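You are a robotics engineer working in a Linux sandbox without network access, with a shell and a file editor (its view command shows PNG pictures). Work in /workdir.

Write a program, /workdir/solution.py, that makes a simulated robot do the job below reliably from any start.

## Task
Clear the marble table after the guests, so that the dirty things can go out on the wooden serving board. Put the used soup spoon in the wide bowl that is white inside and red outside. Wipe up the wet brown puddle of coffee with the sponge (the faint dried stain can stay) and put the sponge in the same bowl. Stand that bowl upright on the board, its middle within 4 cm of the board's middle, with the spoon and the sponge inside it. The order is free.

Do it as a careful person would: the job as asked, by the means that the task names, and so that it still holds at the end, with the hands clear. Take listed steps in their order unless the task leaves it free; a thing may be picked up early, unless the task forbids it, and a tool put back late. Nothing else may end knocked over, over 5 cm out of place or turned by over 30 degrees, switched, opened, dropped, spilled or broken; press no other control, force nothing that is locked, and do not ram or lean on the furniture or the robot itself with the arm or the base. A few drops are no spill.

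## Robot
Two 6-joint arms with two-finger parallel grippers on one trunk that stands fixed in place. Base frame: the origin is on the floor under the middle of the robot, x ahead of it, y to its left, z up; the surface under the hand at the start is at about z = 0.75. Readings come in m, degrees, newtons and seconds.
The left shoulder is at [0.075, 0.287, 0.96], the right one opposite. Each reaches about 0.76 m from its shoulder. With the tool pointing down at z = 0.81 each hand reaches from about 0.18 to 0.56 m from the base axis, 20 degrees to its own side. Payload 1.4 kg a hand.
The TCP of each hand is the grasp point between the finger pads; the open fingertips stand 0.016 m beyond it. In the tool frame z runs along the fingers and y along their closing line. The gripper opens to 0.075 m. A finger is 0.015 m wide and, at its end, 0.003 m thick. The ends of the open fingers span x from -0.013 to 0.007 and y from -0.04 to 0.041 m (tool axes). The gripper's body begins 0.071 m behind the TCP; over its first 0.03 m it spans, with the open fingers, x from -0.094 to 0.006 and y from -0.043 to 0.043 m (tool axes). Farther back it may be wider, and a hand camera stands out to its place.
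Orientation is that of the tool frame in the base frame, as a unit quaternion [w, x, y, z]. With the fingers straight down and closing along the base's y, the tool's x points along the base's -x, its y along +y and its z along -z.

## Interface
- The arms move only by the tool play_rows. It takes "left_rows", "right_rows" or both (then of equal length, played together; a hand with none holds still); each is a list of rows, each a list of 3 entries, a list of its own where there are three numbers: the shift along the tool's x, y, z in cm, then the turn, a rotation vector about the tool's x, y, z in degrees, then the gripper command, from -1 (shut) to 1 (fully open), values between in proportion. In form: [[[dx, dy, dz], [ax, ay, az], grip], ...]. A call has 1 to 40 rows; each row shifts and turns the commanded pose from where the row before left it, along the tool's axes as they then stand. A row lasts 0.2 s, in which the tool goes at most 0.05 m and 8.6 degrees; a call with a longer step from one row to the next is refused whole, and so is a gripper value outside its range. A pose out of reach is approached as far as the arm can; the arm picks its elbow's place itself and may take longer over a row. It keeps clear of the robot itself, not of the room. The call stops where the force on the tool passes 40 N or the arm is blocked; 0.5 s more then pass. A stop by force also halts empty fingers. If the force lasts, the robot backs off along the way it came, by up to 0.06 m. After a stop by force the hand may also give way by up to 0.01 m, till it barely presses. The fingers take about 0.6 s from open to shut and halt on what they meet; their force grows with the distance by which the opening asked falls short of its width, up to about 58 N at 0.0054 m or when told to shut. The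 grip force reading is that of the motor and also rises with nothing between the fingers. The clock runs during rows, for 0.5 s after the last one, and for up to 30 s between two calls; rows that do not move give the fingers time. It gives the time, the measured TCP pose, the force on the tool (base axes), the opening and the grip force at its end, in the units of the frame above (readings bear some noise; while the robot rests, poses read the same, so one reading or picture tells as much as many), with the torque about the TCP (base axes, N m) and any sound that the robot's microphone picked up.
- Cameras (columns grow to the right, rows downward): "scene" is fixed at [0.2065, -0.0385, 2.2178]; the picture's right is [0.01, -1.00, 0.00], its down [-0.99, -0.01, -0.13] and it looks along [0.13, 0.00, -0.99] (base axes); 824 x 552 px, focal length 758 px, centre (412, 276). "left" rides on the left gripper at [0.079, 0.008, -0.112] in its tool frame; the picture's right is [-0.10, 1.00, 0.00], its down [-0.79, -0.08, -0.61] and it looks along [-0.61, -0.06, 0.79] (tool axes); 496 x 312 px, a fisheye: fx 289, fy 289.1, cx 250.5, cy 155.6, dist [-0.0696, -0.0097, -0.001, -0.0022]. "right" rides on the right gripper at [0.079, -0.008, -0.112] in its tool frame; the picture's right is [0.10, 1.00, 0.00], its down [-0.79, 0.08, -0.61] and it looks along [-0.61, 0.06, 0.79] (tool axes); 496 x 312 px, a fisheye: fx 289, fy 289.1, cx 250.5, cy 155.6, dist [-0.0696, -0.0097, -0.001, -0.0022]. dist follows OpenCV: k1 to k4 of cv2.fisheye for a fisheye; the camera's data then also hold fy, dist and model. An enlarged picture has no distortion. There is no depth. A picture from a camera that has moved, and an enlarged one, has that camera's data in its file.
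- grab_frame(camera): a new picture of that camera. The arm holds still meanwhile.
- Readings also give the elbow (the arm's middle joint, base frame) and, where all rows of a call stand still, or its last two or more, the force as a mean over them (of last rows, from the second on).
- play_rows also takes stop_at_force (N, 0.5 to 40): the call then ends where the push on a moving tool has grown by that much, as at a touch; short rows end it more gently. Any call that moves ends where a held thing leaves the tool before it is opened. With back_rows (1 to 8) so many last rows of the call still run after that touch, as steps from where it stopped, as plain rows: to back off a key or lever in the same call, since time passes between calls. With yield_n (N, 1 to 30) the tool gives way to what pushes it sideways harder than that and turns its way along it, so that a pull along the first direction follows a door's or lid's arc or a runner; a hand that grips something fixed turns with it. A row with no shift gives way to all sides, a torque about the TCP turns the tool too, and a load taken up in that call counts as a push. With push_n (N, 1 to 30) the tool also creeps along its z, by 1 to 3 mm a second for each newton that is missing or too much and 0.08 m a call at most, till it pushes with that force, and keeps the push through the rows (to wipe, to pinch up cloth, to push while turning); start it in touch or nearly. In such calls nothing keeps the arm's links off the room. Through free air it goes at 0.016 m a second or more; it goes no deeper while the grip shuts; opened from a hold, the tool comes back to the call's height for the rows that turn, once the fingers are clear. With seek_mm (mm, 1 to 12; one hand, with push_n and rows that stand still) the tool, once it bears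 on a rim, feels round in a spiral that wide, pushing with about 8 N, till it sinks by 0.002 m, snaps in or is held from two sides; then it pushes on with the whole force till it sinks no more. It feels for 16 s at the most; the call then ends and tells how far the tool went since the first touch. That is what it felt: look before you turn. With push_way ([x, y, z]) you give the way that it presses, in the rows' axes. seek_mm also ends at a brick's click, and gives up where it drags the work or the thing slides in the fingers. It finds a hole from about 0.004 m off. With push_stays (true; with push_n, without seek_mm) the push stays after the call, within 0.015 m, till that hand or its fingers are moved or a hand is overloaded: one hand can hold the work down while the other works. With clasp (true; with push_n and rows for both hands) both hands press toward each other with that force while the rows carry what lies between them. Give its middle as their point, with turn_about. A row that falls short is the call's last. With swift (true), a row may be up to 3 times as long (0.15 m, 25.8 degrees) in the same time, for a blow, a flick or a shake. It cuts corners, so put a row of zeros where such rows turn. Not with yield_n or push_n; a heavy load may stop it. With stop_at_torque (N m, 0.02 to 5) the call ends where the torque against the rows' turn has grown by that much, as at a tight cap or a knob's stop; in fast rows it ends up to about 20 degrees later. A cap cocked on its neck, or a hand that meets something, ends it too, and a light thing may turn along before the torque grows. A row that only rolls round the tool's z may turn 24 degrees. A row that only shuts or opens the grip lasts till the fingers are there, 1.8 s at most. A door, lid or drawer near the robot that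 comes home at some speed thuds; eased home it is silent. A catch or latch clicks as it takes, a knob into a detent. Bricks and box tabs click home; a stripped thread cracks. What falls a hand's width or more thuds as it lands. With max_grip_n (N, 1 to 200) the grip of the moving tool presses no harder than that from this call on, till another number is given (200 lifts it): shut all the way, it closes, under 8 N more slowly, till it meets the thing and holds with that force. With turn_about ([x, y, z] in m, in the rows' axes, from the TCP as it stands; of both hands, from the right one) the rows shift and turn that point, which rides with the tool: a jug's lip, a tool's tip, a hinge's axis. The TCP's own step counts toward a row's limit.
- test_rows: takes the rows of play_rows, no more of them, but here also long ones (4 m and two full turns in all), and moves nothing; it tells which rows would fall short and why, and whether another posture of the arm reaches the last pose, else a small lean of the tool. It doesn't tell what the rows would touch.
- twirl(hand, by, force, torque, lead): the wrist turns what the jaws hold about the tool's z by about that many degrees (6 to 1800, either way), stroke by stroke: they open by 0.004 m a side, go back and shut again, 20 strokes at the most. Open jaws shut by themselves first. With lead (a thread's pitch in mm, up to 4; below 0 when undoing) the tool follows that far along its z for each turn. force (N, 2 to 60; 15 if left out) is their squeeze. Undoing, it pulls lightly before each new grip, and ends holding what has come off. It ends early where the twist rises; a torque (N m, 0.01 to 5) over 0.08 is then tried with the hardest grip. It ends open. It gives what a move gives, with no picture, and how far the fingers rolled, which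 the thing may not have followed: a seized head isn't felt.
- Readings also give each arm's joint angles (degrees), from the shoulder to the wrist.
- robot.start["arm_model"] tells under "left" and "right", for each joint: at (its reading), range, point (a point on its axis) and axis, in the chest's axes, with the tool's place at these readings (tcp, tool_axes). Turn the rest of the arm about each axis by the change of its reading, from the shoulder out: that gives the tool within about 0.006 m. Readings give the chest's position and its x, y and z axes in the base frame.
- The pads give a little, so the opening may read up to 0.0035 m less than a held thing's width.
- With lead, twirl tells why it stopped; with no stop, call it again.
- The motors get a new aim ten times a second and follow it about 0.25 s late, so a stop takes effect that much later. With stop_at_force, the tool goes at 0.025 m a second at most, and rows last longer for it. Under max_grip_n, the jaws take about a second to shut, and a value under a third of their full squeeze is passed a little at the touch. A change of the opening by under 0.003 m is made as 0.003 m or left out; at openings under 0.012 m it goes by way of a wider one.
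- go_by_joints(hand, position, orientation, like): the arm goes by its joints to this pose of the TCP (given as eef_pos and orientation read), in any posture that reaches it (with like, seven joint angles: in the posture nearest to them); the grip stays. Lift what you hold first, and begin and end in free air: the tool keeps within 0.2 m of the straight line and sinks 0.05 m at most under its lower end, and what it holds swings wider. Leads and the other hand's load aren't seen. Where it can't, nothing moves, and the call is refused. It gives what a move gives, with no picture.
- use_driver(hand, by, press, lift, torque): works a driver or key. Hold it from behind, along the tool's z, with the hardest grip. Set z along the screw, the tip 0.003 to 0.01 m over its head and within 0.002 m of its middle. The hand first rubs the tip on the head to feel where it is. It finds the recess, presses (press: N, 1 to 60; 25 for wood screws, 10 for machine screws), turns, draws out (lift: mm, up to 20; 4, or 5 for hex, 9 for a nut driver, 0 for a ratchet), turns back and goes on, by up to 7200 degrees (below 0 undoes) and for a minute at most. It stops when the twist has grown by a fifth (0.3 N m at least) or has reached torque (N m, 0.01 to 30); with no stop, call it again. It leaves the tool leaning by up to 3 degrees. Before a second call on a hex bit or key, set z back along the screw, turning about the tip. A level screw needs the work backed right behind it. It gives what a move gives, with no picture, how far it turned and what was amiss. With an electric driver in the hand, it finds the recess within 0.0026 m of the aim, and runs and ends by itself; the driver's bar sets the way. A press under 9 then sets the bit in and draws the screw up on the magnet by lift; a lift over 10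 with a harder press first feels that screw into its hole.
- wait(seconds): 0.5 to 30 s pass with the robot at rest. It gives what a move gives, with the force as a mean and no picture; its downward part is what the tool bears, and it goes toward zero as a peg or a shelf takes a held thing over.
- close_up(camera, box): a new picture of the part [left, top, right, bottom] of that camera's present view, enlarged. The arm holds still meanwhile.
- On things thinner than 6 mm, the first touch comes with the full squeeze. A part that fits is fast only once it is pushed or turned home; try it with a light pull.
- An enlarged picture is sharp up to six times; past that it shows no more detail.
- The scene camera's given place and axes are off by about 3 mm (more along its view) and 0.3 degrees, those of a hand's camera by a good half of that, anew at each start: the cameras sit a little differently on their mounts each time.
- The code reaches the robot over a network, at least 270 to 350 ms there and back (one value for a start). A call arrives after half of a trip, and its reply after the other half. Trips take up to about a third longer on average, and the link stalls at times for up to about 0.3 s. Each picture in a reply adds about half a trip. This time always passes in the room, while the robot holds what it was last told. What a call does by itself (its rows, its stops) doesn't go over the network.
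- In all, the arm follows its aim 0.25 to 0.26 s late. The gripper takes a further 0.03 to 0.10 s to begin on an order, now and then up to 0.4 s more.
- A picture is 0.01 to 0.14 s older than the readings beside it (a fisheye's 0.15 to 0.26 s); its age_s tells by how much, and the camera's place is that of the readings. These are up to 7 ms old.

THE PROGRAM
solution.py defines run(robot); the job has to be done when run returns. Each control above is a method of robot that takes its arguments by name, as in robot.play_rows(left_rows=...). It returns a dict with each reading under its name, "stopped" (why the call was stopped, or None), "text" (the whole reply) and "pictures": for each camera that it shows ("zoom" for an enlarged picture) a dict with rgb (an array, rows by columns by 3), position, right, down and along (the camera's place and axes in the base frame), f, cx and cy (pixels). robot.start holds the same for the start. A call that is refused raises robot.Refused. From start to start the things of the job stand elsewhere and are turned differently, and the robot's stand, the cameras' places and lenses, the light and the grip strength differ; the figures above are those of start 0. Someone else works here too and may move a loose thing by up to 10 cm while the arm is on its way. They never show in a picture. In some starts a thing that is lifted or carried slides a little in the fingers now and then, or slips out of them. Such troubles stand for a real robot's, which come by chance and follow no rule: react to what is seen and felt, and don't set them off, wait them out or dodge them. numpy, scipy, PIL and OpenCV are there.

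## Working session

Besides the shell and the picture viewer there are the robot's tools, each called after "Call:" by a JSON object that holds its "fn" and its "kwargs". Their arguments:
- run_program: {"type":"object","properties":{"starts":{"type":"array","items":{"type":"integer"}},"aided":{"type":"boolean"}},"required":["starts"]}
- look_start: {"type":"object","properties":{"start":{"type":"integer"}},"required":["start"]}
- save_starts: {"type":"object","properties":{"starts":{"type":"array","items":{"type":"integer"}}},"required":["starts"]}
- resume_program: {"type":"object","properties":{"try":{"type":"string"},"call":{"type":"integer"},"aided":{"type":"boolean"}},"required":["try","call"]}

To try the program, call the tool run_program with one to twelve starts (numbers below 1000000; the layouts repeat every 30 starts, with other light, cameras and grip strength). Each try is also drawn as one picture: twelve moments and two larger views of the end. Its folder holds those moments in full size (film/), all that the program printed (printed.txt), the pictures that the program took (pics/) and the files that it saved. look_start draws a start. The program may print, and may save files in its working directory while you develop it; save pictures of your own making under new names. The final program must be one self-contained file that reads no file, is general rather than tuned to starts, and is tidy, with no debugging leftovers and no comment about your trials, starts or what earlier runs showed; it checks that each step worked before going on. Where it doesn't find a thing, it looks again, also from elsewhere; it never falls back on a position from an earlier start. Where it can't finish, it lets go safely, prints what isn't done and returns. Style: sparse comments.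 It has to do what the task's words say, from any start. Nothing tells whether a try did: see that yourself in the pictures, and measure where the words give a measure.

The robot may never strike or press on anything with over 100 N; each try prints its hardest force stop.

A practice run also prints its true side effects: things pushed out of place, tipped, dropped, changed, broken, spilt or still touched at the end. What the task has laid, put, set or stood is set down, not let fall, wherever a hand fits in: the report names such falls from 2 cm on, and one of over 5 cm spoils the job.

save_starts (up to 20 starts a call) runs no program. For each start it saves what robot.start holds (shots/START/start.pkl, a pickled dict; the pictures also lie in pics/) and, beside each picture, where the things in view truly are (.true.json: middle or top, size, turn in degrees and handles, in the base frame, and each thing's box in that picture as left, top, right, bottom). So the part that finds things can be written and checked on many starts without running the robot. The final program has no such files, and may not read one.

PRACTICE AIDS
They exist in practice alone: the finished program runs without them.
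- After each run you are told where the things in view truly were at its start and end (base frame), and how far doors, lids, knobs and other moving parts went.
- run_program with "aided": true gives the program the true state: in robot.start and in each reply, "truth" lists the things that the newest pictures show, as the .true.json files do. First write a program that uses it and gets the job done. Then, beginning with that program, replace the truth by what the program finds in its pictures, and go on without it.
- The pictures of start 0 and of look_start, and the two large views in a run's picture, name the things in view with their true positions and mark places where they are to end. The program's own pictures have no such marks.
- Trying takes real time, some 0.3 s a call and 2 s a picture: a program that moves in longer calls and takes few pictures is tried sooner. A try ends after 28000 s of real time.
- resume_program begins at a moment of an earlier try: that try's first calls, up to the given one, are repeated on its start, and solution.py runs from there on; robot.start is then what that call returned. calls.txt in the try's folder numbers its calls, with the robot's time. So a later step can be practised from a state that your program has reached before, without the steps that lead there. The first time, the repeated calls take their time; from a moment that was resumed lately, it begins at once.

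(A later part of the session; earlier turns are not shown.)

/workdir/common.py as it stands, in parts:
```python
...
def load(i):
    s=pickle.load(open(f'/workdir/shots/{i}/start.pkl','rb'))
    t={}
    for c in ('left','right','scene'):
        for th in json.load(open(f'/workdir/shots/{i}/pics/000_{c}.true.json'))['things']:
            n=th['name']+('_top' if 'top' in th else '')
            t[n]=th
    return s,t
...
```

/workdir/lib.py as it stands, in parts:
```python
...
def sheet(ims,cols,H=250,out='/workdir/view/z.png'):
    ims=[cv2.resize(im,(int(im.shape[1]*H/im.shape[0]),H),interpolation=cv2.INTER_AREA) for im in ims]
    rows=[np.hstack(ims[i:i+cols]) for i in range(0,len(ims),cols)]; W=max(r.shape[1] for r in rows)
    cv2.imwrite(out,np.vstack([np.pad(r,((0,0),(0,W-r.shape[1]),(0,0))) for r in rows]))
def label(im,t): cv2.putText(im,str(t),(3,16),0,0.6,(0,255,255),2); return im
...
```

Call:
{"fn": "run_program", "kwargs": {"starts": [192,164,165,166,167,168,169,180,181,182,183,184], "aided": true}}

```text
start 192: the program ran to its end; ended at 284 s after 164 calls; force stops 0; side effects: none; picture: runs/057_start192/film.png
truly, at the start (base frame, m): soup spoon middle [0.399, -0.092, 0.759], turned -64.0 degrees; noodle bowl middle [0.545, 0.028, 0.792], turned 44.0 degrees; sponge middle [0.476, 0.289, 0.766]; wooden serving board top [0.73, -0.114, 0.768], turned -125.0 degrees
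truly, at the end (base frame, m): soup spoon middle [0.718, -0.17, 0.835], turned 74.0 degrees; noodle bowl middle [0.726, -0.104, 0.81], turned 64.0 degrees; sponge middle [0.737, -0.092, 0.819]; wooden serving board top [0.73, -0.114, 0.768], turned -125.0 degrees
....................................................................................................................................................................................................................................................................................................................................................................................................................................................................................................................................................................................................................................................................................................................................................................................................................................................................................................................................................................................................................................................................................................................................................................................................................................................................................................................................................................................................................................................................................................................................................................................................................................................................................................................................................................................................................................................................................................................................................................................................................................................................................................................................................................................................................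...............................................................................................................................................................................................................................................................................................................................................................................

start 164: the program ran to its end; ended at 266 s after 151 calls; force stops 0; side effects: none; picture: runs/057_start164/film.png
truly, at the start (base frame, m): soup spoon middle [0.305, 0.029, 0.759], turned -87.0 degrees; noodle bowl middle [0.54, -0.07, 0.792], turned 180.0 degrees; sponge middle [0.553, 0.216, 0.766]; wooden serving board top [0.534, -0.349, 0.768], turned -17.0 degrees; wooden serving board middle [0.534, -0.349, 0.759], turned -17.0 degrees
truly, at the end (base frame, m): soup spoon middle [0.583, -0.368, 0.833], turned 152.0 degrees; noodle bowl middle [0.536, -0.333, 0.81], turned 153.0 degrees; sponge middle [0.532, -0.326, 0.824]; wooden serving board middle [0.534, -0.349, 0.759], turned -17.0 degrees
.......................................................................................................................................................................................................................................................................................................................................................................................................................................................................................................................................................................................................................................................................................................................................................................................................................................................................................................................................................................................................................................................................................................................................................................................................................................................................................................................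............................................................................................................................................................................................................................................................................................................................................................................................................................................................................................................................................................................................................................................................................................................................................................................................................................................................................................................................................................................................................................................................................................................................................................................................................................................................................

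start 165: the program ran to its end; ended at 307 s after 173 calls; force stops 0; side effects: none; picture: runs/057_start165/film.png
truly, at the start (base frame, m): soup spoon middle [0.357, 0.001, 0.759], turned 55.0 degrees; noodle bowl middle [0.665, 0.027, 0.792], turned 173.0 degrees; sponge middle [0.642, 0.261, 0.766]; wooden serving board top [0.556, -0.204, 0.768], turned 6.0 degrees; wooden serving board middle [0.556, -0.204, 0.759], turned 6.0 degrees
truly, at the end (base frame, m): soup spoon middle [0.57, -0.255, 0.833], turned 119.0 degrees; noodle bowl middle [0.551, -0.198, 0.81], turned 161.0 degrees; sponge middle [0.554, -0.189, 0.824]; wooden serving board top [0.556, -0.204, 0.768], turned 6.0 degrees
..................................................................................................................................................................................................................................................................................................................................................................................................................................................................................................................................................................................................................................................................................................................................................................................................................................................................................................................................................................................................................................................................................................................................................................................................................................................................................................................................................................................................................................................................................................................................................................................................................................................................................................................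.................................................................................................................................................................................................................................................................................................................................................................................................................................................................................................................................................................................................................................................................................................................................................................................................................................................................................

start 166: the program ran to its end; ended at 348 s after 187 calls; force stops 0; side effects: none; picture: runs/057_start166/film.png
truly, at the start (base frame, m): soup spoon middle [0.366, 0.041, 0.759], turned 124.0 degrees; noodle bowl middle [0.555, 0.038, 0.792], turned 177.0 degrees; sponge middle [0.742, 0.23, 0.766]; wooden serving board top [0.547, -0.239, 0.768], turned 149.0 degrees; wooden serving board middle [0.547, -0.239, 0.759], turned 149.0 degrees
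truly, at the end (base frame, m): soup spoon middle [0.575, -0.179, 0.832], turned -112.0 degrees; noodle bowl middle [0.551, -0.233, 0.81], turned 153.0 degrees; sponge middle [0.557, -0.242, 0.824]; wooden serving board top [0.547, -0.239, 0.768], turned 149.0 degrees
................................................................................................................................................................................................................................................................................................................................................................................................................................................................................................................................................................................................................................................................................................................................................................................................................................................................................................................................................................................................................................................................................................................................................................................................................................................................................................................................................................................................................................................................................................................................................................................................................................................................................................................................................................................................................................................................................................................................................................................................................................................................................................................................................................................................................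...................................................................................................................................................................................................................................................................................................................................................................................

start 167: the program ran to its end; ended at 328 s after 183 calls; force stops 0; side effects: none; picture: runs/057_start167/film.png
truly, at the start (base frame, m): soup spoon middle [0.328, 0.057, 0.759], turned 108.0 degrees; noodle bowl middle [0.583, 0.002, 0.792], turned 8.0 degrees; sponge middle [0.695, 0.217, 0.766]; wooden serving board top [0.395, -0.22, 0.768], turned -9.0 degrees; wooden serving board middle [0.395, -0.22, 0.759], turned -9.0 degrees
truly, at the end (base frame, m): soup spoon middle [0.4, -0.142, 0.836], turned -87.0 degrees; noodle bowl middle [0.394, -0.21, 0.81], turned -5.0 degrees; sponge middle [0.39, -0.214, 0.822]; wooden serving board top [0.395, -0.22, 0.768], turned -9.0 degrees; wooden serving board middle [0.395, -0.22, 0.759], turned -9.0 degrees
..........................................................................................................................................................................................................................................................................................................................................................................................................................................................................................................................................................................................................................................................................................................................................................................................................................................................................................................................................................................................................................................................................................................................................................................................................................................................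.........................................................................................................................................................................................................................................................................................................................................................................................................................................................................................................................................................................................................................................................................................................................................................................................................................................................................................................................................................................................................................................................................................................................................................................................................................................................................................................................................

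start 168: the program ran to its end; ended at 255 s after 149 calls; force stops 0; side effects: none; picture: runs/057_start168/film.png
truly, at the start (base frame, m): soup spoon middle [0.321, -0.042, 0.759], turned -171.0 degrees; noodle bowl middle [0.554, 0.004, 0.792], turned 100.0 degrees; sponge middle [0.533, 0.185, 0.766]; wooden serving board top [0.575, -0.236, 0.768], turned 12.0 degrees; wooden serving board middle [0.575, -0.236, 0.759], turned 12.0 degrees
truly, at the end (base frame, m): soup spoon middle [0.621, -0.197, 0.832], turned -137.0 degrees; noodle bowl middle [0.584, -0.243, 0.81], turned 66.0 degrees; sponge middle [0.585, -0.251, 0.823]; wooden serving board top [0.575, -0.236, 0.768], turned 12.0 degrees
...........................................................................................................................................................................................................................................................................................................................................................................................................................................................................................................................................................................................................................................................................................................................................................................................................................................................................................................................................................................................................................................................................................................................................................................................................................................................................................................................................................................................................................................................................................................................................................................................................................................................................................................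........................................................................................................................................................................................................................................................................................................................................................................................................................................................................................................................................................................................................................................................................................................................................................................................................................................................................................

start 169: the program ran to its end; ended at 330 s after 192 calls; force stops 0; side effects: none; picture: runs/057_start169/film.png
truly, at the start (base frame, m): soup spoon middle [0.318, 0.05, 0.759], turned 51.0 degrees; noodle bowl middle [0.584, 0.066, 0.792], turned 99.0 degrees; sponge middle [0.558, 0.312, 0.766]; wooden serving board top [0.389, -0.171, 0.768], turned 178.0 degrees; wooden serving board middle [0.389, -0.171, 0.759], turned 178.0 degrees
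truly, at the end (base frame, m): soup spoon middle [0.4, -0.116, 0.83], turned -87.0 degrees; noodle bowl middle [0.39, -0.168, 0.81], turned 85.0 degrees; sponge middle [0.394, -0.169, 0.824]; wooden serving board top [0.389, -0.171, 0.768], turned 178.0 degrees; wooden serving board middle [0.389, -0.171, 0.759], turned 178.0 degrees
............................................................................................................................................................................................................................................................................................................................................................................................................................................................................................................................................................................................................................................................................................................................................................................................................................................................................................................................................................................................................................................................................................................................................................................................................................................................................................................................................................................................................................................................................................................................................................................................................................................................................................................................................................................................................................................................................................................................................................................................................................................................................................................................................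.......................................................................................................................................................................................................................................................................................................................................................................................................................................................

start 180: the program ran to its end; ended at 300 s after 166 calls; force stops 0; side effects: none; picture: runs/057_start180/film.png
truly, at the start (base frame, m): soup spoon middle [0.303, 0.024, 0.759], turned -121.0 degrees; noodle bowl middle [0.596, -0.012, 0.792], turned 85.0 degrees; sponge middle [0.676, 0.177, 0.766]; wooden serving board top [0.52, -0.222, 0.768], turned 176.0 degrees; wooden serving board middle [0.52, -0.222, 0.759], turned 176.0 degrees
truly, at the end (base frame, m): soup spoon middle [0.541, -0.269, 0.831], turned 117.0 degrees; noodle bowl middle [0.515, -0.221, 0.81], turned 76.0 degrees; sponge middle [0.506, -0.208, 0.828]; wooden serving board top [0.52, -0.222, 0.768], turned 176.0 degrees
....................................................................................................................................................................................................................................................................................................................................................................................................................................................................................................................................................................................................................................................................................................................................................................................................................................................................................................................................................................................................................................................................................................................................................................................................................................................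...............................................................................................................................................................................................................................................................................................................................................................................................................................................................................................................................................................................................................................................................................................................................................................................................................................................................................................................................................................................................................................................................................................................................................................................................................................................................................................................................................

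start 181: the program ran to its end; ended at 396 s after 213 calls; force stops 0; side effects: none; picture: runs/057_start181/film.png
truly, at the start (base frame, m): soup spoon middle [0.352, 0.027, 0.759], turned -54.0 degrees; noodle bowl middle [0.628, 0.006, 0.792], turned 126.0 degrees; sponge middle [0.688, 0.264, 0.766]; wooden serving board top [0.446, -0.249, 0.768], turned 2.0 degrees; wooden serving board middle [0.446, -0.249, 0.759], turned 2.0 degrees
truly, at the end (base frame, m): soup spoon middle [0.458, -0.308, 0.836], turned 126.0 degrees; noodle bowl middle [0.445, -0.242, 0.81], turned 113.0 degrees; sponge middle [0.442, -0.235, 0.817]; wooden serving board top [0.446, -0.249, 0.768], turned 2.0 degrees; wooden serving board middle [0.446, -0.249, 0.759], turned 2.0 degrees
........................................................................................................................................................................................................................................................................................................................................................................................................................................................................................................................................................................................................................................................................................................................................................................................................................................................................................................................................................................................................................................................................................................................................................................................................................................................................................................................................................................................................................................................................................................................................................................................................................................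...........................................................................................................................................................................................................................................................................................................................................................................................................................................................................................................................................................................................................................................................................................................................................................................................................................................................................................................................................................

start 182: the program ran to its end; ended at 298 s after 171 calls; force stops 0; side effects: none; picture: runs/057_start182/film.png
truly, at the start (base frame, m): soup spoon middle [0.313, -0.025, 0.759], turned -12.0 degrees; noodle bowl middle [0.555, 0.019, 0.792], turned 87.0 degrees; sponge middle [0.63, 0.207, 0.766]; wooden serving board top [0.528, -0.264, 0.768], turned -1.0 degrees; wooden serving board middle [0.528, -0.264, 0.759], turned -1.0 degrees
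truly, at the end (base frame, m): soup spoon middle [0.587, -0.281, 0.833], turned 154.0 degrees; noodle bowl middle [0.533, -0.253, 0.81], turned 57.0 degrees; sponge middle [0.527, -0.243, 0.824]; wooden serving board top [0.528, -0.264, 0.768], turned -1.0 degrees; wooden serving board middle [0.528, -0.264, 0.759], turned -1.0 degrees
..........................................................................................................................................................................................................................................................................................................................................................................................................................................................................................................................................................................................................................................................................................................................................................................................................................................................................................................................................................................................................................................................................................................................................................................................................................................................................................................................................................................................................................................................................................................................................................................................................................................................................................................................................................................................................................................................................................................................................................................................................................................................................................................................................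.........................................................................................................................................................................................................................................................................................................................................................................................................................................................

start 183: the program ran to its end; ended at 263 s after 158 calls; force stops 0; side effects: none; picture: runs/057_start183/film.png
truly, at the start (base frame, m): soup spoon middle [0.36, 0.072, 0.759], turned 55.0 degrees; noodle bowl middle [0.579, 0.045, 0.792], turned -2.0 degrees; sponge middle [0.582, 0.217, 0.766]; wooden serving board top [0.417, -0.249, 0.768], turned 18.0 degrees; wooden serving board middle [0.417, -0.249, 0.759], turned 18.0 degrees
truly, at the end (base frame, m): soup spoon middle [0.423, -0.207, 0.829], turned -96.0 degrees; noodle bowl middle [0.418, -0.255, 0.81], turned -36.0 degrees; sponge middle [0.421, -0.267, 0.829]; wooden serving board top [0.417, -0.249, 0.768], turned 18.0 degrees; wooden serving board middle [0.417, -0.249, 0.759], turned 18.0 degrees
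................................................................................................................................................................................................................................................................................................................................................................................................................................................................................................................................................................................................................................................................................................................................................................................................................................................................................................................................................................................................................................................................................................................................................................................................................................................................................................................................................................................................................................................................................................................................................................................................................................................................................................................................................................................................................................................................................................................................................................................................................................................................................................................................................................................................................................................................................................................................................................................................................................................................................................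...................................................................................................

start 184: the program ran to its end; ended at 329 s after 177 calls; force stops 0; side effects: none; picture: runs/057_start184/film.png
truly, at the start (base frame, m): soup spoon middle [0.292, 0.008, 0.759], turned -93.0 degrees; noodle bowl middle [0.613, -0.009, 0.792], turned 179.0 degrees; sponge middle [0.653, 0.259, 0.766]; wooden serving board top [0.522, -0.304, 0.768], turned 19.0 degrees; wooden serving board middle [0.522, -0.304, 0.759], turned 19.0 degrees
truly, at the end (base frame, m): soup spoon middle [0.532, -0.359, 0.833], turned 107.0 degrees; noodle bowl middle [0.518, -0.299, 0.81], turned 149.0 degrees; sponge middle [0.52, -0.29, 0.823]; wooden serving board top [0.522, -0.304, 0.768], turned 19.0 degrees; wooden serving board middle [0.522, -0.304, 0.759], turned 19.0 degrees
................................................................................................................................................................................................................................................................................................................................................................................................................................................................................................................................................................................................................................................................................................................................................................................................................................................................................................................................................................................................................................................................................................................................................................................................................................................................................................................................................................................................................................................................................................................................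...................................................................................................................................................................................................................................................................................................................................................................................................................................................................................................................................................................................................................................................................................................................................................................................................................................................................................................................................................................................................................................................................
```

```bash
cd /workdir && for d in runs/057_*; do echo "$d: $(grep -v '^[#=. -]' $d/printed.txt | tr '\n' ';')"; done; grep -h foam runs/057*/printed.txt | awk 'NR%2==0{printf "%s/%s ",$4,$6}'; echo; for s in 192 181 184 169; do echo; grep -E '^(==|--)' runs/057_start$s/printed.txt | cut -c1-200; done; ls runs/057_start192/pics | tail -3
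```

```text
runs/057_start164: All done.;;
runs/057_start165: All done.;;
runs/057_start166: All done.;;
runs/057_start167: the spoon is not where it was;All done.;;
runs/057_start168: All done.;;
runs/057_start169: the spoon is not where it was;All done.;;
runs/057_start180: All done.;;
runs/057_start181: the spoon is not where it was;All done.;;
runs/057_start182: the bowl is not where it was;All done.;;
runs/057_start183: All done.;;
runs/057_start184: the bowl is not where it was;All done.;;
runs/057_start192: All done.;;
412/0.44 445/0.54 279/0.53 281/0.44 323/0.56 464/0.53 275/0.54 482/0.54 418/0.46 364/0.42 428/0.56 487/0.57 374/0.52 550/0.56 443/0.52 860/0.99 451/0.53 521/0.56 494/0.53 304/0.51 493/0.55 386/0.53 432/0.50 335/0.55 559/0.85 171/0.47 

== survey {'bowl': ('[544 20 750]', 0), 'board': ('[727 -121 750]', 55), 'sponge': ('[472 281 750]', 165), 'spoon': ('[397 -98 750]', -64)} in  coffee 6109 sponge 
-- plan_pick spoon ease 1.00 right 0.0s uses 24 best 1.00
-- plan_pick spoon ease 0.53 left 0.0s uses 9 best 0.58
== survey {'bowl': ('[544 20 750]', 0), 'board': ('[727 -121 750]', 55), 'spoon': ('[516 -29 808]', 60), 'sponge': ('[473 281 750]', 165)} in {'spoon'} coffee 6111 sponge 
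-- plan_pick sponge ease 1.00 left 0.0s uses 16 best 1.00
-- plan_pick sponge ease 0.72 left 0.0s uses 10 best 0.93
== survey {'bowl': ('[544 20 750]', 0), 'board': ('[727 -121 750]', 55), 'spoon': ('[516 -29 808]', 60), 'sponge': ('[456 263 750]', 90)} in {'spoon'} coffee None sponge 
-- plan_pick sponge ease 1.00 left 0.0s uses 16 best 1.00
-- plan_pick sponge ease 0.62 left 0.0s uses 10 best 0.62
== survey {'bowl': ('[544 20 750]', 0), 'board': ('[727 -121 750]', 55), 'spoon': ('[516 -29 808]', 60), 'sponge': ('[557 22 795]', 124)} in {'sponge', 'spoon'} coffee None sponge 
-- plan_bowl  ease 0.83 right 0.2s 
== survey {'bowl': ('[724 -110 768]', 0), 'board': ('[727 -121 750]', 55), 'spoon': ('[718 -166 826]', 84), 'sponge': ('[733 -99 813]', 145)} in {'sponge', 'spoon'} coffee None sponge 

== survey {'bowl': ('[630 6 750]', 0), 'board': ('[447 -249 750]', 1), 'sponge': ('[690 266 750]', 62), 'spoon': ('[352 30 750]', -54)} in  coffee 6090 sponge 
-- plan_bowl  ease 0.98 right 0.2s 
== survey {'bowl': ('[446 -240 768]', 0), 'board': ('[447 -249 750]', 1), 'sponge': ('[690 266 750]', 62), 'spoon': ('[352 30 750]', -54)} in  coffee 6097 sponge 
-- plan_pick spoon ease 1.00 left 0.0s uses 24 best 1.00
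-- plan_pick spoon ease 0.93 right 0.0s uses 5 best 0.93
== survey {'bowl': ('[446 -240 768]', 0), 'board': ('[447 -249 750]', 1), 'sponge': ('[690 266 750]', 62), 'spoon': ('[359 124 750]', -66)} in  coffee 4869 sponge 
-- plan_pick spoon ease 1.00 left 0.0s uses 24 best 1.00
-- plan_pick spoon ease -2.04 right 0.0s uses 5 best 0.93
== survey {'bowl': ('[446 -240 768]', 0), 'board': ('[447 -249 750]', 1), 'sponge': ('[690 266 750]', 62), 'spoon': ('[409 64 750]', -29)} in  coffee 4883 sponge 
-- plan_pick spoon ease 1.00 left 0.0s uses 24 best 1.00
-- plan_pick spoon ease 0.93 right 0.0s uses 5 best 0.93
== survey {'bowl': ('[446 -242 768]', 0), 'board': ('[447 -249 750]', 1), 'spoon': ('[472 -292 826]', 118), 'sponge': ('[690 266 750]', 62)} in {'spoon'} coffee 4894 sponge 
-- plan_pick sponge ease -2.09 left 0.0s uses 16 best 1.00
-- plan_pick sponge ease -2.09 left 0.0s uses 8 best 1.00
-- plan_drag  ease 0.51 left 0.2s 
== survey {'bowl': ('[446 -242 768]', 0), 'board': ('[447 -249 750]', 1), 'spoon': ('[472 -292 826]', 118), 'sponge': ('[554 232 750]', 63)} in {'spoon'} coffee 4917 sponge 
-- plan_pick sponge ease 0.96 left 0.0s uses 16 best 1.00
-- plan_pick sponge ease 0.96 left 0.0s uses 8 best 1.00
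== survey {'bowl': ('[446 -242 768]', 0), 'board': ('[447 -249 750]', 1), 'spoon': ('[472 -292 826]', 118), 'sponge': ('[411 57 750]', 121)} in {'spoon'} coffee None sponge 
-- plan_pick sponge ease 1.00 left 0.0s uses 16 best 1.00
-- plan_pick sponge ease 0.80 right 0.0s uses 10 best 0.80
== survey {'bowl': ('[446 -242 768]', 0), 'board': ('[447 -249 750]', 1), 'spoon': ('[458 -297 826]', 102), 'sponge': ('[447 -234 813]', 165)} in {'spoon', 'sponge'} coffee None sponge 

== survey {'bowl': ('[614 -14 750]', 0), 'board': ('[518 -310 750]', 19), 'sponge': ('[655 252 750]', 56), 'spoon': ('[295 3 750]', -94)} in  coffee 5979 sponge 
-- plan_bowl  ease 0.97 right 0.2s 
== survey {'bowl': ('[562 6 750]', 0), 'board': ('[518 -310 750]', 19), 'sponge': ('[655 252 750]', 57), 'spoon': ('[295 4 750]', -94)} in  coffee 4455 sponge 
-- plan_bowl  ease 0.98 right 0.2s 
== survey {'bowl': ('[516 -304 768]', 0), 'board': ('[518 -310 750]', 19), 'sponge': ('[655 252 750]', 56), 'spoon': ('[295 3 750]', -94)} in  coffee 4476 sponge 
-- plan_pick spoon ease 1.00 left 0.0s uses 24 best 1.00
-- plan_pick spoon ease 0.93 right 0.0s uses 5 best 0.93
== survey {'bowl': ('[516 -304 768]', 0), 'board': ('[518 -310 750]', 19), 'spoon': ('[532 -358 826]', 106), 'sponge': ('[655 252 750]', 57)} in {'spoon'} coffee 4459 sponge 
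-- plan_pick sponge ease -2.05 left 0.0s uses 16 best 1.00
-- plan_pick sponge ease -2.05 left 0.0s uses 9 best 1.00
-- plan_drag  ease 0.54 left 0.2s 
== survey {'bowl': ('[516 -304 768]', 0), 'board': ('[518 -310 750]', 19), 'spoon': ('[532 -358 826]', 106), 'sponge': ('[555 236 750]', 58)} in {'spoon'} coffee 4472 sponge 
-- plan_pick sponge ease 0.94 left 0.0s uses 16 best 1.00
-- plan_pick sponge ease 0.88 left 0.0s uses 8 best 1.00
== survey {'bowl': ('[516 -304 768]', 0), 'board': ('[518 -310 750]', 19), 'spoon': ('[532 -358 826]', 106), 'sponge': ('[442 33 750]', 0)} in {'spoon'} coffee None sponge 
-- plan_pick sponge ease 0.94 left 0.0s uses 16 best 1.00
-- plan_pick sponge ease 0.77 right 0.0s uses 8 best 0.77
== survey {'bowl': ('[516 -304 768]', 0), 'board': ('[518 -310 750]', 19), 'spoon': ('[530 -359 826]', 104), 'sponge': ('[519 -292 813]', 168)} in {'spoon', 'sponge'} coffee None sponge 

== survey {'bowl': ('[582 62 750]', 0), 'board': ('[384 -176 750]', -2), 'sponge': ('[557 306 750]', 146), 'spoon': ('[317 44 750]', 51)} in  coffee 6022 sponge 
-- plan_bowl  ease 1.00 right 0.3s 
== survey {'bowl': ('[388 -172 768]', 0), 'board': ('[384 -176 750]', -2), 'sponge': ('[557 306 750]', 146), 'spoon': ('[317 44 750]', 51)} in  coffee 6035 sponge 
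-- plan_pick spoon ease 1.00 left 0.0s uses 24 best 1.00
-- plan_pick spoon ease 0.92 right 0.0s uses 9 best 0.93
== survey {'bowl': ('[388 -172 768]', 0), 'board': ('[384 -176 750]', -2), 'sponge': ('[558 307 750]', 146), 'spoon': ('[350 -20 750]', 56)} in  coffee 6033 sponge 
-- plan_pick spoon ease 0.98 left 0.0s uses 24 best 1.00
-- plan_pick spoon ease 0.28 right 0.0s uses 9 best 0.93
== survey {'bowl': ('[388 -172 768]', 0), 'board': ('[384 -176 750]', -2), 'sponge': ('[557 306 750]', 146), 'spoon': ('[354 5 750]', -8)} in  coffee 6039 sponge 
-- plan_pick spoon ease 1.00 left 0.0s uses 24 best 1.00
-- plan_pick spoon ease 0.92 right 0.0s uses 9 best 0.93
== survey {'bowl': ('[388 -172 768]', 0), 'board': ('[384 -176 750]', -2), 'spoon': ('[396 -116 826]', -98), 'sponge': ('[557 306 750]', 146)} in {'spoon'} coffee 6028 sponge 
-- plan_pick sponge ease 0.94 left 0.0s uses 16 best 1.00
-- plan_pick sponge ease 0.94 left 0.0s uses 8 best 1.00
== survey {'bowl': ('[388 -172 768]', 0), 'board': ('[384 -176 750]', -2), 'spoon': ('[396 -116 826]', -98), 'sponge': ('[414 56 750]', 113)} in {'spoon'} coffee None sponge 
-- plan_pick sponge ease 0.94 left 0.0s uses 16 best 1.00
-- plan_pick sponge ease 0.71 right 0.0s uses 12 best 0.82
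== survey {'bowl': ('[388 -172 768]', 0), 'board': ('[384 -176 750]', -2), 'spoon': ('[396 -116 826]', -98), 'sponge': ('[393 -171 813]', 21)} in {'spoon', 'sponge'} coffee None sponge 
194_zoom.png
195_zoom.json
195_zoom.png
```

View /workdir/runs/057_start192/film.png

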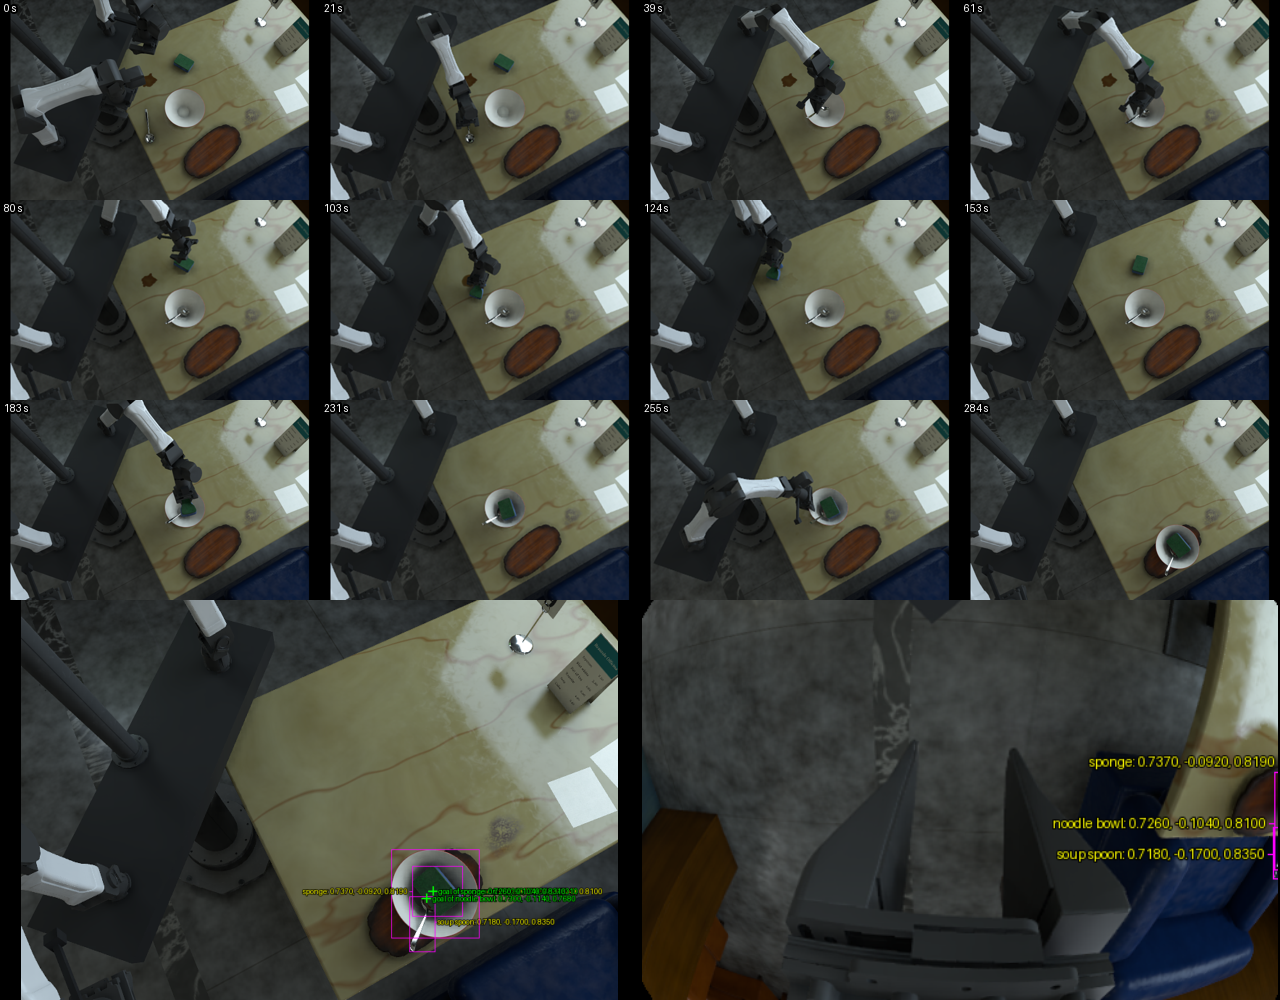

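```bash
cd /workdir && grep -n -E "iou 0\.(8|9)" runs/057*/printed.txt | cut -c1-100; python3 - <<'E'
from lib import *
ims=[]
for s in (181,184):
    fr=pickle.load(open(f'runs/057_start{s}/frames.pkl','rb'))
    z=[f for f in fr if f['who'][0]=='enlarged' and 'look_into_bowl' not in f['who']]
    for f in z[:5]+z[-1:]: ims.append(label(f['cam']['rgb'][...,::-1].copy(),f'{s}:{f["n"]}'))
sheet(ims,6,200)
E
grep -n "spoon\[" runs/056_start192/printed.txt | head -4 | cut -c1-160; sed -n 1,16p runs/056_start192/calls.txt | cut -c1-100
```

```text
runs/057_start181/printed.txt:260:   foam 868 both 860 iou 0.99
runs/057_start192/printed.txt:160:   foam 615 both 559 iou 0.85
3:#3 pic scene survey spoon[399 -92 759]t0y-64 bowl[545 28 792]t0y44 sponge[476 289 766]top0.782
12:#8 pic left sight spoon[448 -62 759]t17y-71 board[730 -114 759]t0y-125
78:#60 pic scene survey spoon[450 -59 759]t0y-72
108:#84 pic scene survey spoon[449 -59 759]t4y-73
1 2.9 s play_rows
2 6.4 s play_rows
3 6.7 s grab_frame
4 7.4 s close_up
5 8.3 s close_up
6 15.4 s play_rows
7 16.6 s play_rows
8 16.9 s grab_frame
9 18.8 s play_rows
10 20.8 s play_rows
11 25.7 s play_rows
12 26.0 s grab_frame
13 26.6 s close_up
14 27.7 s close_up
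15 33.3 s play_rows
16 34.6 s play_rowsTraceback (most recent call last):
  File "<stdin>", line 7, in <module>
  File "/workdir/lib.py", line 17, in sheet
    rows=[np.hstack(ims[i:i+cols]) for i in range(0,len(ims),cols)]; W=max(r.shape[1] for r in rows)
                                                                       ~~~^^^^^^^^^^^^^^^^^^^^^^^^^^
ValueError: max() iterable argument is empty
```

View /workdir/view/z.png

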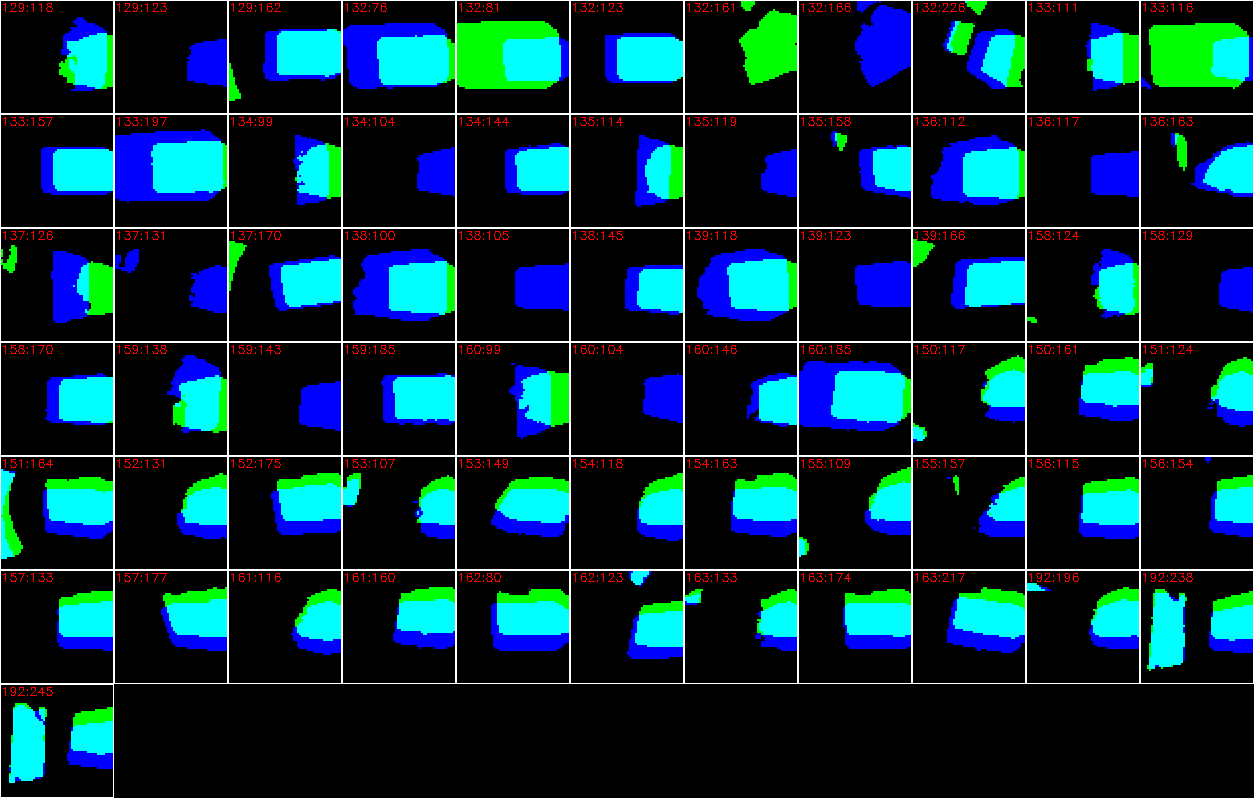

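```bash
cd /workdir && python3 - <<'E'
from lib import *
ims=[]
for s in (181,184):
    fr=pickle.load(open(f'runs/057_start{s}/frames.pkl','rb'))
    z=[f for f in fr if f['who'][0]=='survey' and f['cam']['f']>2000]
    for f in z[:5]+z[-1:]: ims.append(label(cv2.resize(f['cam']['rgb'][...,::-1],(300,300)),f'{s}:{f["n"]}'))
for s in (181,192):
    fr=pickle.load(open(f'runs/057_start{s}/frames.pkl','rb'))
    z=[f for f in fr if 'leave_sponge' in f['who']]
    print([f['n'] for f in z])
    for f in z[:]: ims.append(label(cv2.resize(f['cam']['rgb'][...,::-1][:,92:404],(300,300)),f'{s}:{f["n"]}'))
sheet(ims,6,210)
E
sed -n 240,285p runs/057_start181/printed.txt | cut -c1-150; sed -n 140,178p runs/057_start192/printed.txt | cut -c1-150
```

```text
[157, 159, 199, 201, 206, 208]
[83, 85, 126, 128, 133, 135]
#183 357s r line<touch_down p[443 -239 869] err[1 -1 1] rot[0.1 -0.2 -0.3] F[1 0 0] w44.1 g8 
#184 358s r line<touch_down p[443 -239 863] err[1 -1 1] rot[0.1 -0.4 -0.3] F[-0 -0 2] w44.1 g7 
#185 360s r line<touch_down p[443 -239 857] err[1 -1 1] rot[-0.0 -0.1 -0.3] F[-0 -0 1] w44.1 g8 
#186 361s r line<touch_down p[443 -239 852] err[1 -1 2] rot[-0.0 -0.1 -0.3] F[-2 -0 2] w44.1 g8 
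#187 362s r line<touch_down p[444 -238 847] err[2 0 3] rot[0.1 -0.4 -0.2] F[-1 1 2] w44.1 g8 
#188 364s r line<touch_down p[444 -239 841] err[1 -1 3] rot[0.1 -0.4 -0.3] F[-1 1 2] w44.1 g7 
#189 365s r line<touch_down p[444 -238 837] err[2 -0 5] rot[0.2 -0.4 -0.3] F[-0 1 2] w44.1 g8 
#190 366s r line<touch_down p[446 -238 831] err[3 0 5] rot[0.3 -0.6 -0.3] F[0 1 4] w44.1 g7 
#191 368s r line<touch_down p[449 -237 827] err[6 1 7] rot[0.4 -1.6 -0.3] F[1 1 4] w44.1 g8 
#192 369s r line<touch_down p[448 -236 822] err[6 2 8] rot[0.4 -1.4 -0.2] F[-2 -0 6] w44.1 g8 
#193 370s r line<ease_off p[443 -238 830] err[1 0 -1] rot[0.2 -0.0 -0.3] F[1 0 -3] w44.1 g7 
#194 371s r jaws<let_go p[444 -238 831] err[1 0 1] rot[0.1 -0.4 -0.2] F[1 0 -2] w74.9 g0 
#195 373s r line<leave_sponge p[446 -232 834] err[1 -1 3] rot[0.2 -0.5 -0.1] F[-6 -2 1] w74.9 g0 
#196 374s r line<leave_sponge p[442 -245 831] err[1 1 0] rot[0.1 -0.0 -0.2] F[3 0 -1] w74.9 g1 
#197 376s r line<leave_sponge p[444 -240 834] err[1 -2 4] rot[0.1 -0.2 -0.3] F[-5 -2 0] w74.9 g0 
#198 377s r line<leave_sponge p[444 -240 877] err[1 -2 1] rot[0.1 -0.0 -0.3] F[-1 -0 -2] w74.9 g0 
#199 pic right g spoon[459 -304 833]t43y123 sponge[444 -235 847]top0.869
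   foam 862 both 524 iou 0.55
#200 379s r line<leave_sponge p[449 -223 884] err[2 -2 3] rot[-0.0 -0.2 -0.2] F[-3 -1 -1] w74.9 g0 
#201 pic right g sponge[450 -218 855]top0.877
   foam 868 both 860 iou 0.99
#202 382s r line<leave_sponge p[447 -229 833] err[2 -2 2] rot[-0.0 -0.3 -0.4] F[0 1 2] w74.9 g0 
#203 384s r line<leave_sponge p[441 -249 832] err[2 0 1] rot[0.2 -0.4 -0.1] F[3 1 -1] w74.9 g1 
#204 386s r line<leave_sponge p[443 -239 832] err[1 -1 1] rot[0.3 -0.3 0.1] F[-5 -1 -1] w74.9 g0 
#205 387s r line<leave_sponge p[444 -241 875] err[1 -3 -1] rot[0.2 -0.0 -0.5] F[1 0 -4] w74.9 g0 
#206 pic right g spoon[458 -308 836]t54y126 sponge[442 -235 817]top0.843
   foam 682 both 673 iou 0.77
#207 389s r line<leave_sponge p[450 -223 883] err[2 -2 2] rot[0.2 -0.3 -0.3] F[4 -0 2] w74.9 g0 
#208 pic right g
   foam 612 both 451 iou 0.53
#209 391s r line<set_down p[448 -222 932] err[0 -2 1] rot[0.0 0.2 -0.3] F[-2 -1 -2] w74.9 g0 
#210 394s r travel<park p[199 -445 999] err[-1 5 -1] rot[0.0 -0.3 -0.1] F[4 -3 2] w74.9 g0 
#211 pic scene survey
#212 pic zoom look_into_bowl
#213 pic zoom survey
== survey {'bowl': ('[446 -242 768]', 0), 'board': ('[447 -249 750]', 1), 'spoon': ('[458 -297 826]', 102), 'sponge': ('[447 -234 813]', 165)} in {'sp
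   bowl:1.70 board:0.92 bowl:1.86 handle:0.26 sponge:1.00 edge:1.00 
All done.

......................................................................................................................................................
#110 194s l line<touch_down p[544 54 846] err[1 0 3] rot[-0.4 -0.3 -0.2] F[2 -0 2] w37.8 g8 
#111 195s l line<touch_down p[544 54 840] err[1 0 3] rot[-0.3 -0.2 -0.2] F[0 0 1] w37.8 g7 
#112 197s l line<touch_down p[544 54 833] err[2 0 2] rot[-0.3 -0.2 -0.2] F[-0 -1 2] w37.8 g8 
#113 198s l line<touch_down p[544 54 828] err[1 0 2] rot[-0.3 -0.2 -0.2] F[-0 -1 2] w37.8 g8 
#114 199s l line<touch_down p[544 53 822] err[2 -1 2] rot[-0.3 -0.2 -0.3] F[1 -2 2] w37.8 g7 
#115 200s l line<touch_down p[544 54 816] err[1 -0 3] rot[-0.3 -0.2 -0.2] F[1 -1 2] w37.8 g8 
#116 202s l line<touch_down p[546 53 811] err[3 -1 4] rot[-0.5 -0.6 -0.1] F[-5 2 2] w37.8 g7 
#117 203s l line<touch_down p[547 53 807] err[4 -1 5] rot[-0.6 -0.9 -0.2] F[-2 1 2] w37.8 g7 
#118 204s l line<touch_down p[549 52 804] err[7 -2 8] rot[-0.8 -1.5 -0.2] F[-2 1 2] w37.8 g7 
#119 206s l line<touch_down p[551 50 800] err[9 -3 11] rot[-1.1 -1.9 -0.2] F[-0 -1 2] w37.8 g7 
#120 207s l line<ease_off p[546 53 808] err[4 -1 -2] rot[-0.5 -0.4 -0.2] F[0 0 -3] w37.8 g7 
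#121 208s l jaws<let_go p[547 53 809] err[4 -1 -1] rot[-0.4 -0.4 -0.1] F[-0 0 -2] w74.9 g0 
#122 209s l line<leave_sponge p[553 55 814] err[4 -2 4] rot[-0.5 -1.0 0.2] F[-8 2 2] w74.9 g0 
#123 211s l line<leave_sponge p[540 52 808] err[5 2 -1] rot[0.2 -0.6 0.3] F[9 -3 -3] w74.9 g0 
#124 212s l line<leave_sponge p[547 52 813] err[4 -2 3] rot[-0.5 -0.9 -0.1] F[-7 2 1] w74.9 g0 
#125 213s l line<leave_sponge p[545 54 852] err[3 -0 -2] rot[-0.4 -0.6 0.0] F[0 -1 -5] w74.9 g0 
#126 pic left g spoon[518 -22 814]t40y53 sponge[556 37 839]top0.864
   foam 599 both 250 iou 0.31
#127 215s l line<leave_sponge p[562 63 865] err[5 -0 3] rot[-0.4 -1.1 -0.0] F[-10 3 0] w74.9 g0 
#128 pic left g sponge[575 46 851]top0.876
   foam 615 both 559 iou 0.85
#129 218s l line<leave_sponge p[555 60 813] err[2 0 2] rot[-0.1 -0.4 0.2] F[0 1 2] w74.9 g0 
#130 220s l line<leave_sponge p[537 50 808] err[5 2 -0] rot[0.5 -0.7 0.4] F[7 -2 -0] w74.9 g0 
#131 222s l line<leave_sponge p[546 52 813] err[4 -2 4] rot[-0.5 -0.8 0.0] F[-6 2 1] w74.9 g0 
#132 223s l line<leave_sponge p[546 52 856] err[4 -1 1] rot[-0.2 -0.7 -0.1] F[0 -1 -3] w74.9 g0 
#133 pic left g spoon[513 -33 818]t44y54 sponge[559 33 800]top0.831
   foam 282 both 157 iou 0.21
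#134 225s l line<leave_sponge p[561 60 868] err[4 -3 7] rot[-0.6 -1.4 0.2] F[-10 4 -0] w74.9 g0 
#135 pic left g
   foam 256 both 171 iou 0.47
#136 227s l line<set_down p[561 62 909] err[3 -1 -2] rot[-0.4 -0.5 -0.1] F[-6 2 -4] w74.9 g0 
#137 231s l travel<park p[199 451 997] err[-1 1 -3] rot[0.3 -0.0 0.1] F[2 2 3] w74.9 g0 
#138 pic scene survey
#139 pic zoom look_into_bowl
#140 pic zoom survey
== survey {'bowl': ('[544 20 750]', 0), 'board': ('[727 -121 750]', 55), 'spoon': ('[516 -29 808]', 60), 'sponge': ('[557 22 795]', 124)} in {'sponge'
   bowl:1.52 board:0.93 bowl:1.45 handle:0.25 sponge:1.00 edge:0.97 
-- plan_bowl  ease 0.83 right 0.2s 
#141 240s r travel<approach p[414 -24 902] err[-1 -1 -2] rot[-0.2 0.2 0.0] F[-1 -2 2] w35.8 g0 
```

View /workdir/view/z.png

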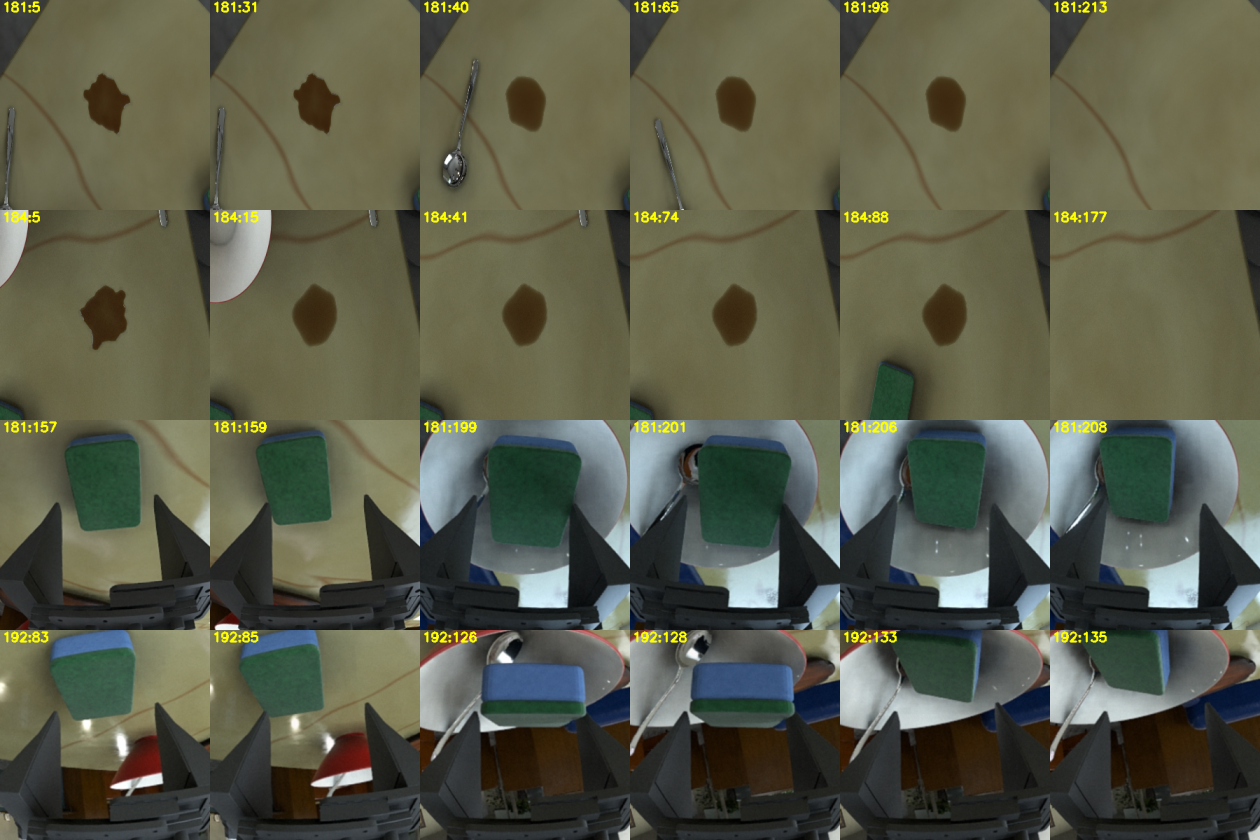

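Call:
{"fn": "resume_program", "kwargs": {"try": "056_start192", "call": 11, "aided": true}}

```text
start 192: the program ran to its end; ended at 328 s after 172 calls; force stops 0; side effects: none; picture: runs/058_start192/film.png
truly, at the start (base frame, m): soup spoon middle [0.399, -0.092, 0.759], turned -64.0 degrees; noodle bowl middle [0.545, 0.028, 0.792], turned 44.0 degrees; sponge middle [0.476, 0.289, 0.766]; wooden serving board top [0.73, -0.114, 0.768], turned -125.0 degrees
truly, at the end (base frame, m): soup spoon middle [0.722, -0.155, 0.829], turned 82.0 degrees; noodle bowl middle [0.728, -0.106, 0.81], turned 64.0 degrees; sponge middle [0.737, -0.1, 0.827]; wooden serving board top [0.73, -0.114, 0.768], turned -125.0 degrees
..................................................................................................................................................................................................................................................................................................................................................................................................................................................................................................................................................................................................................................................................................................................................................................................................................................................................................................................................................................................................................................................................................................................................................................................................................................................................................................................................................................................................................................................................................................................................................................................................................................................................................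.................................................................................................................................................................................................................................................................................................................................................................................................................................................................................................................................................................................................................................................................................................................................................................................................................................................................................................................
```

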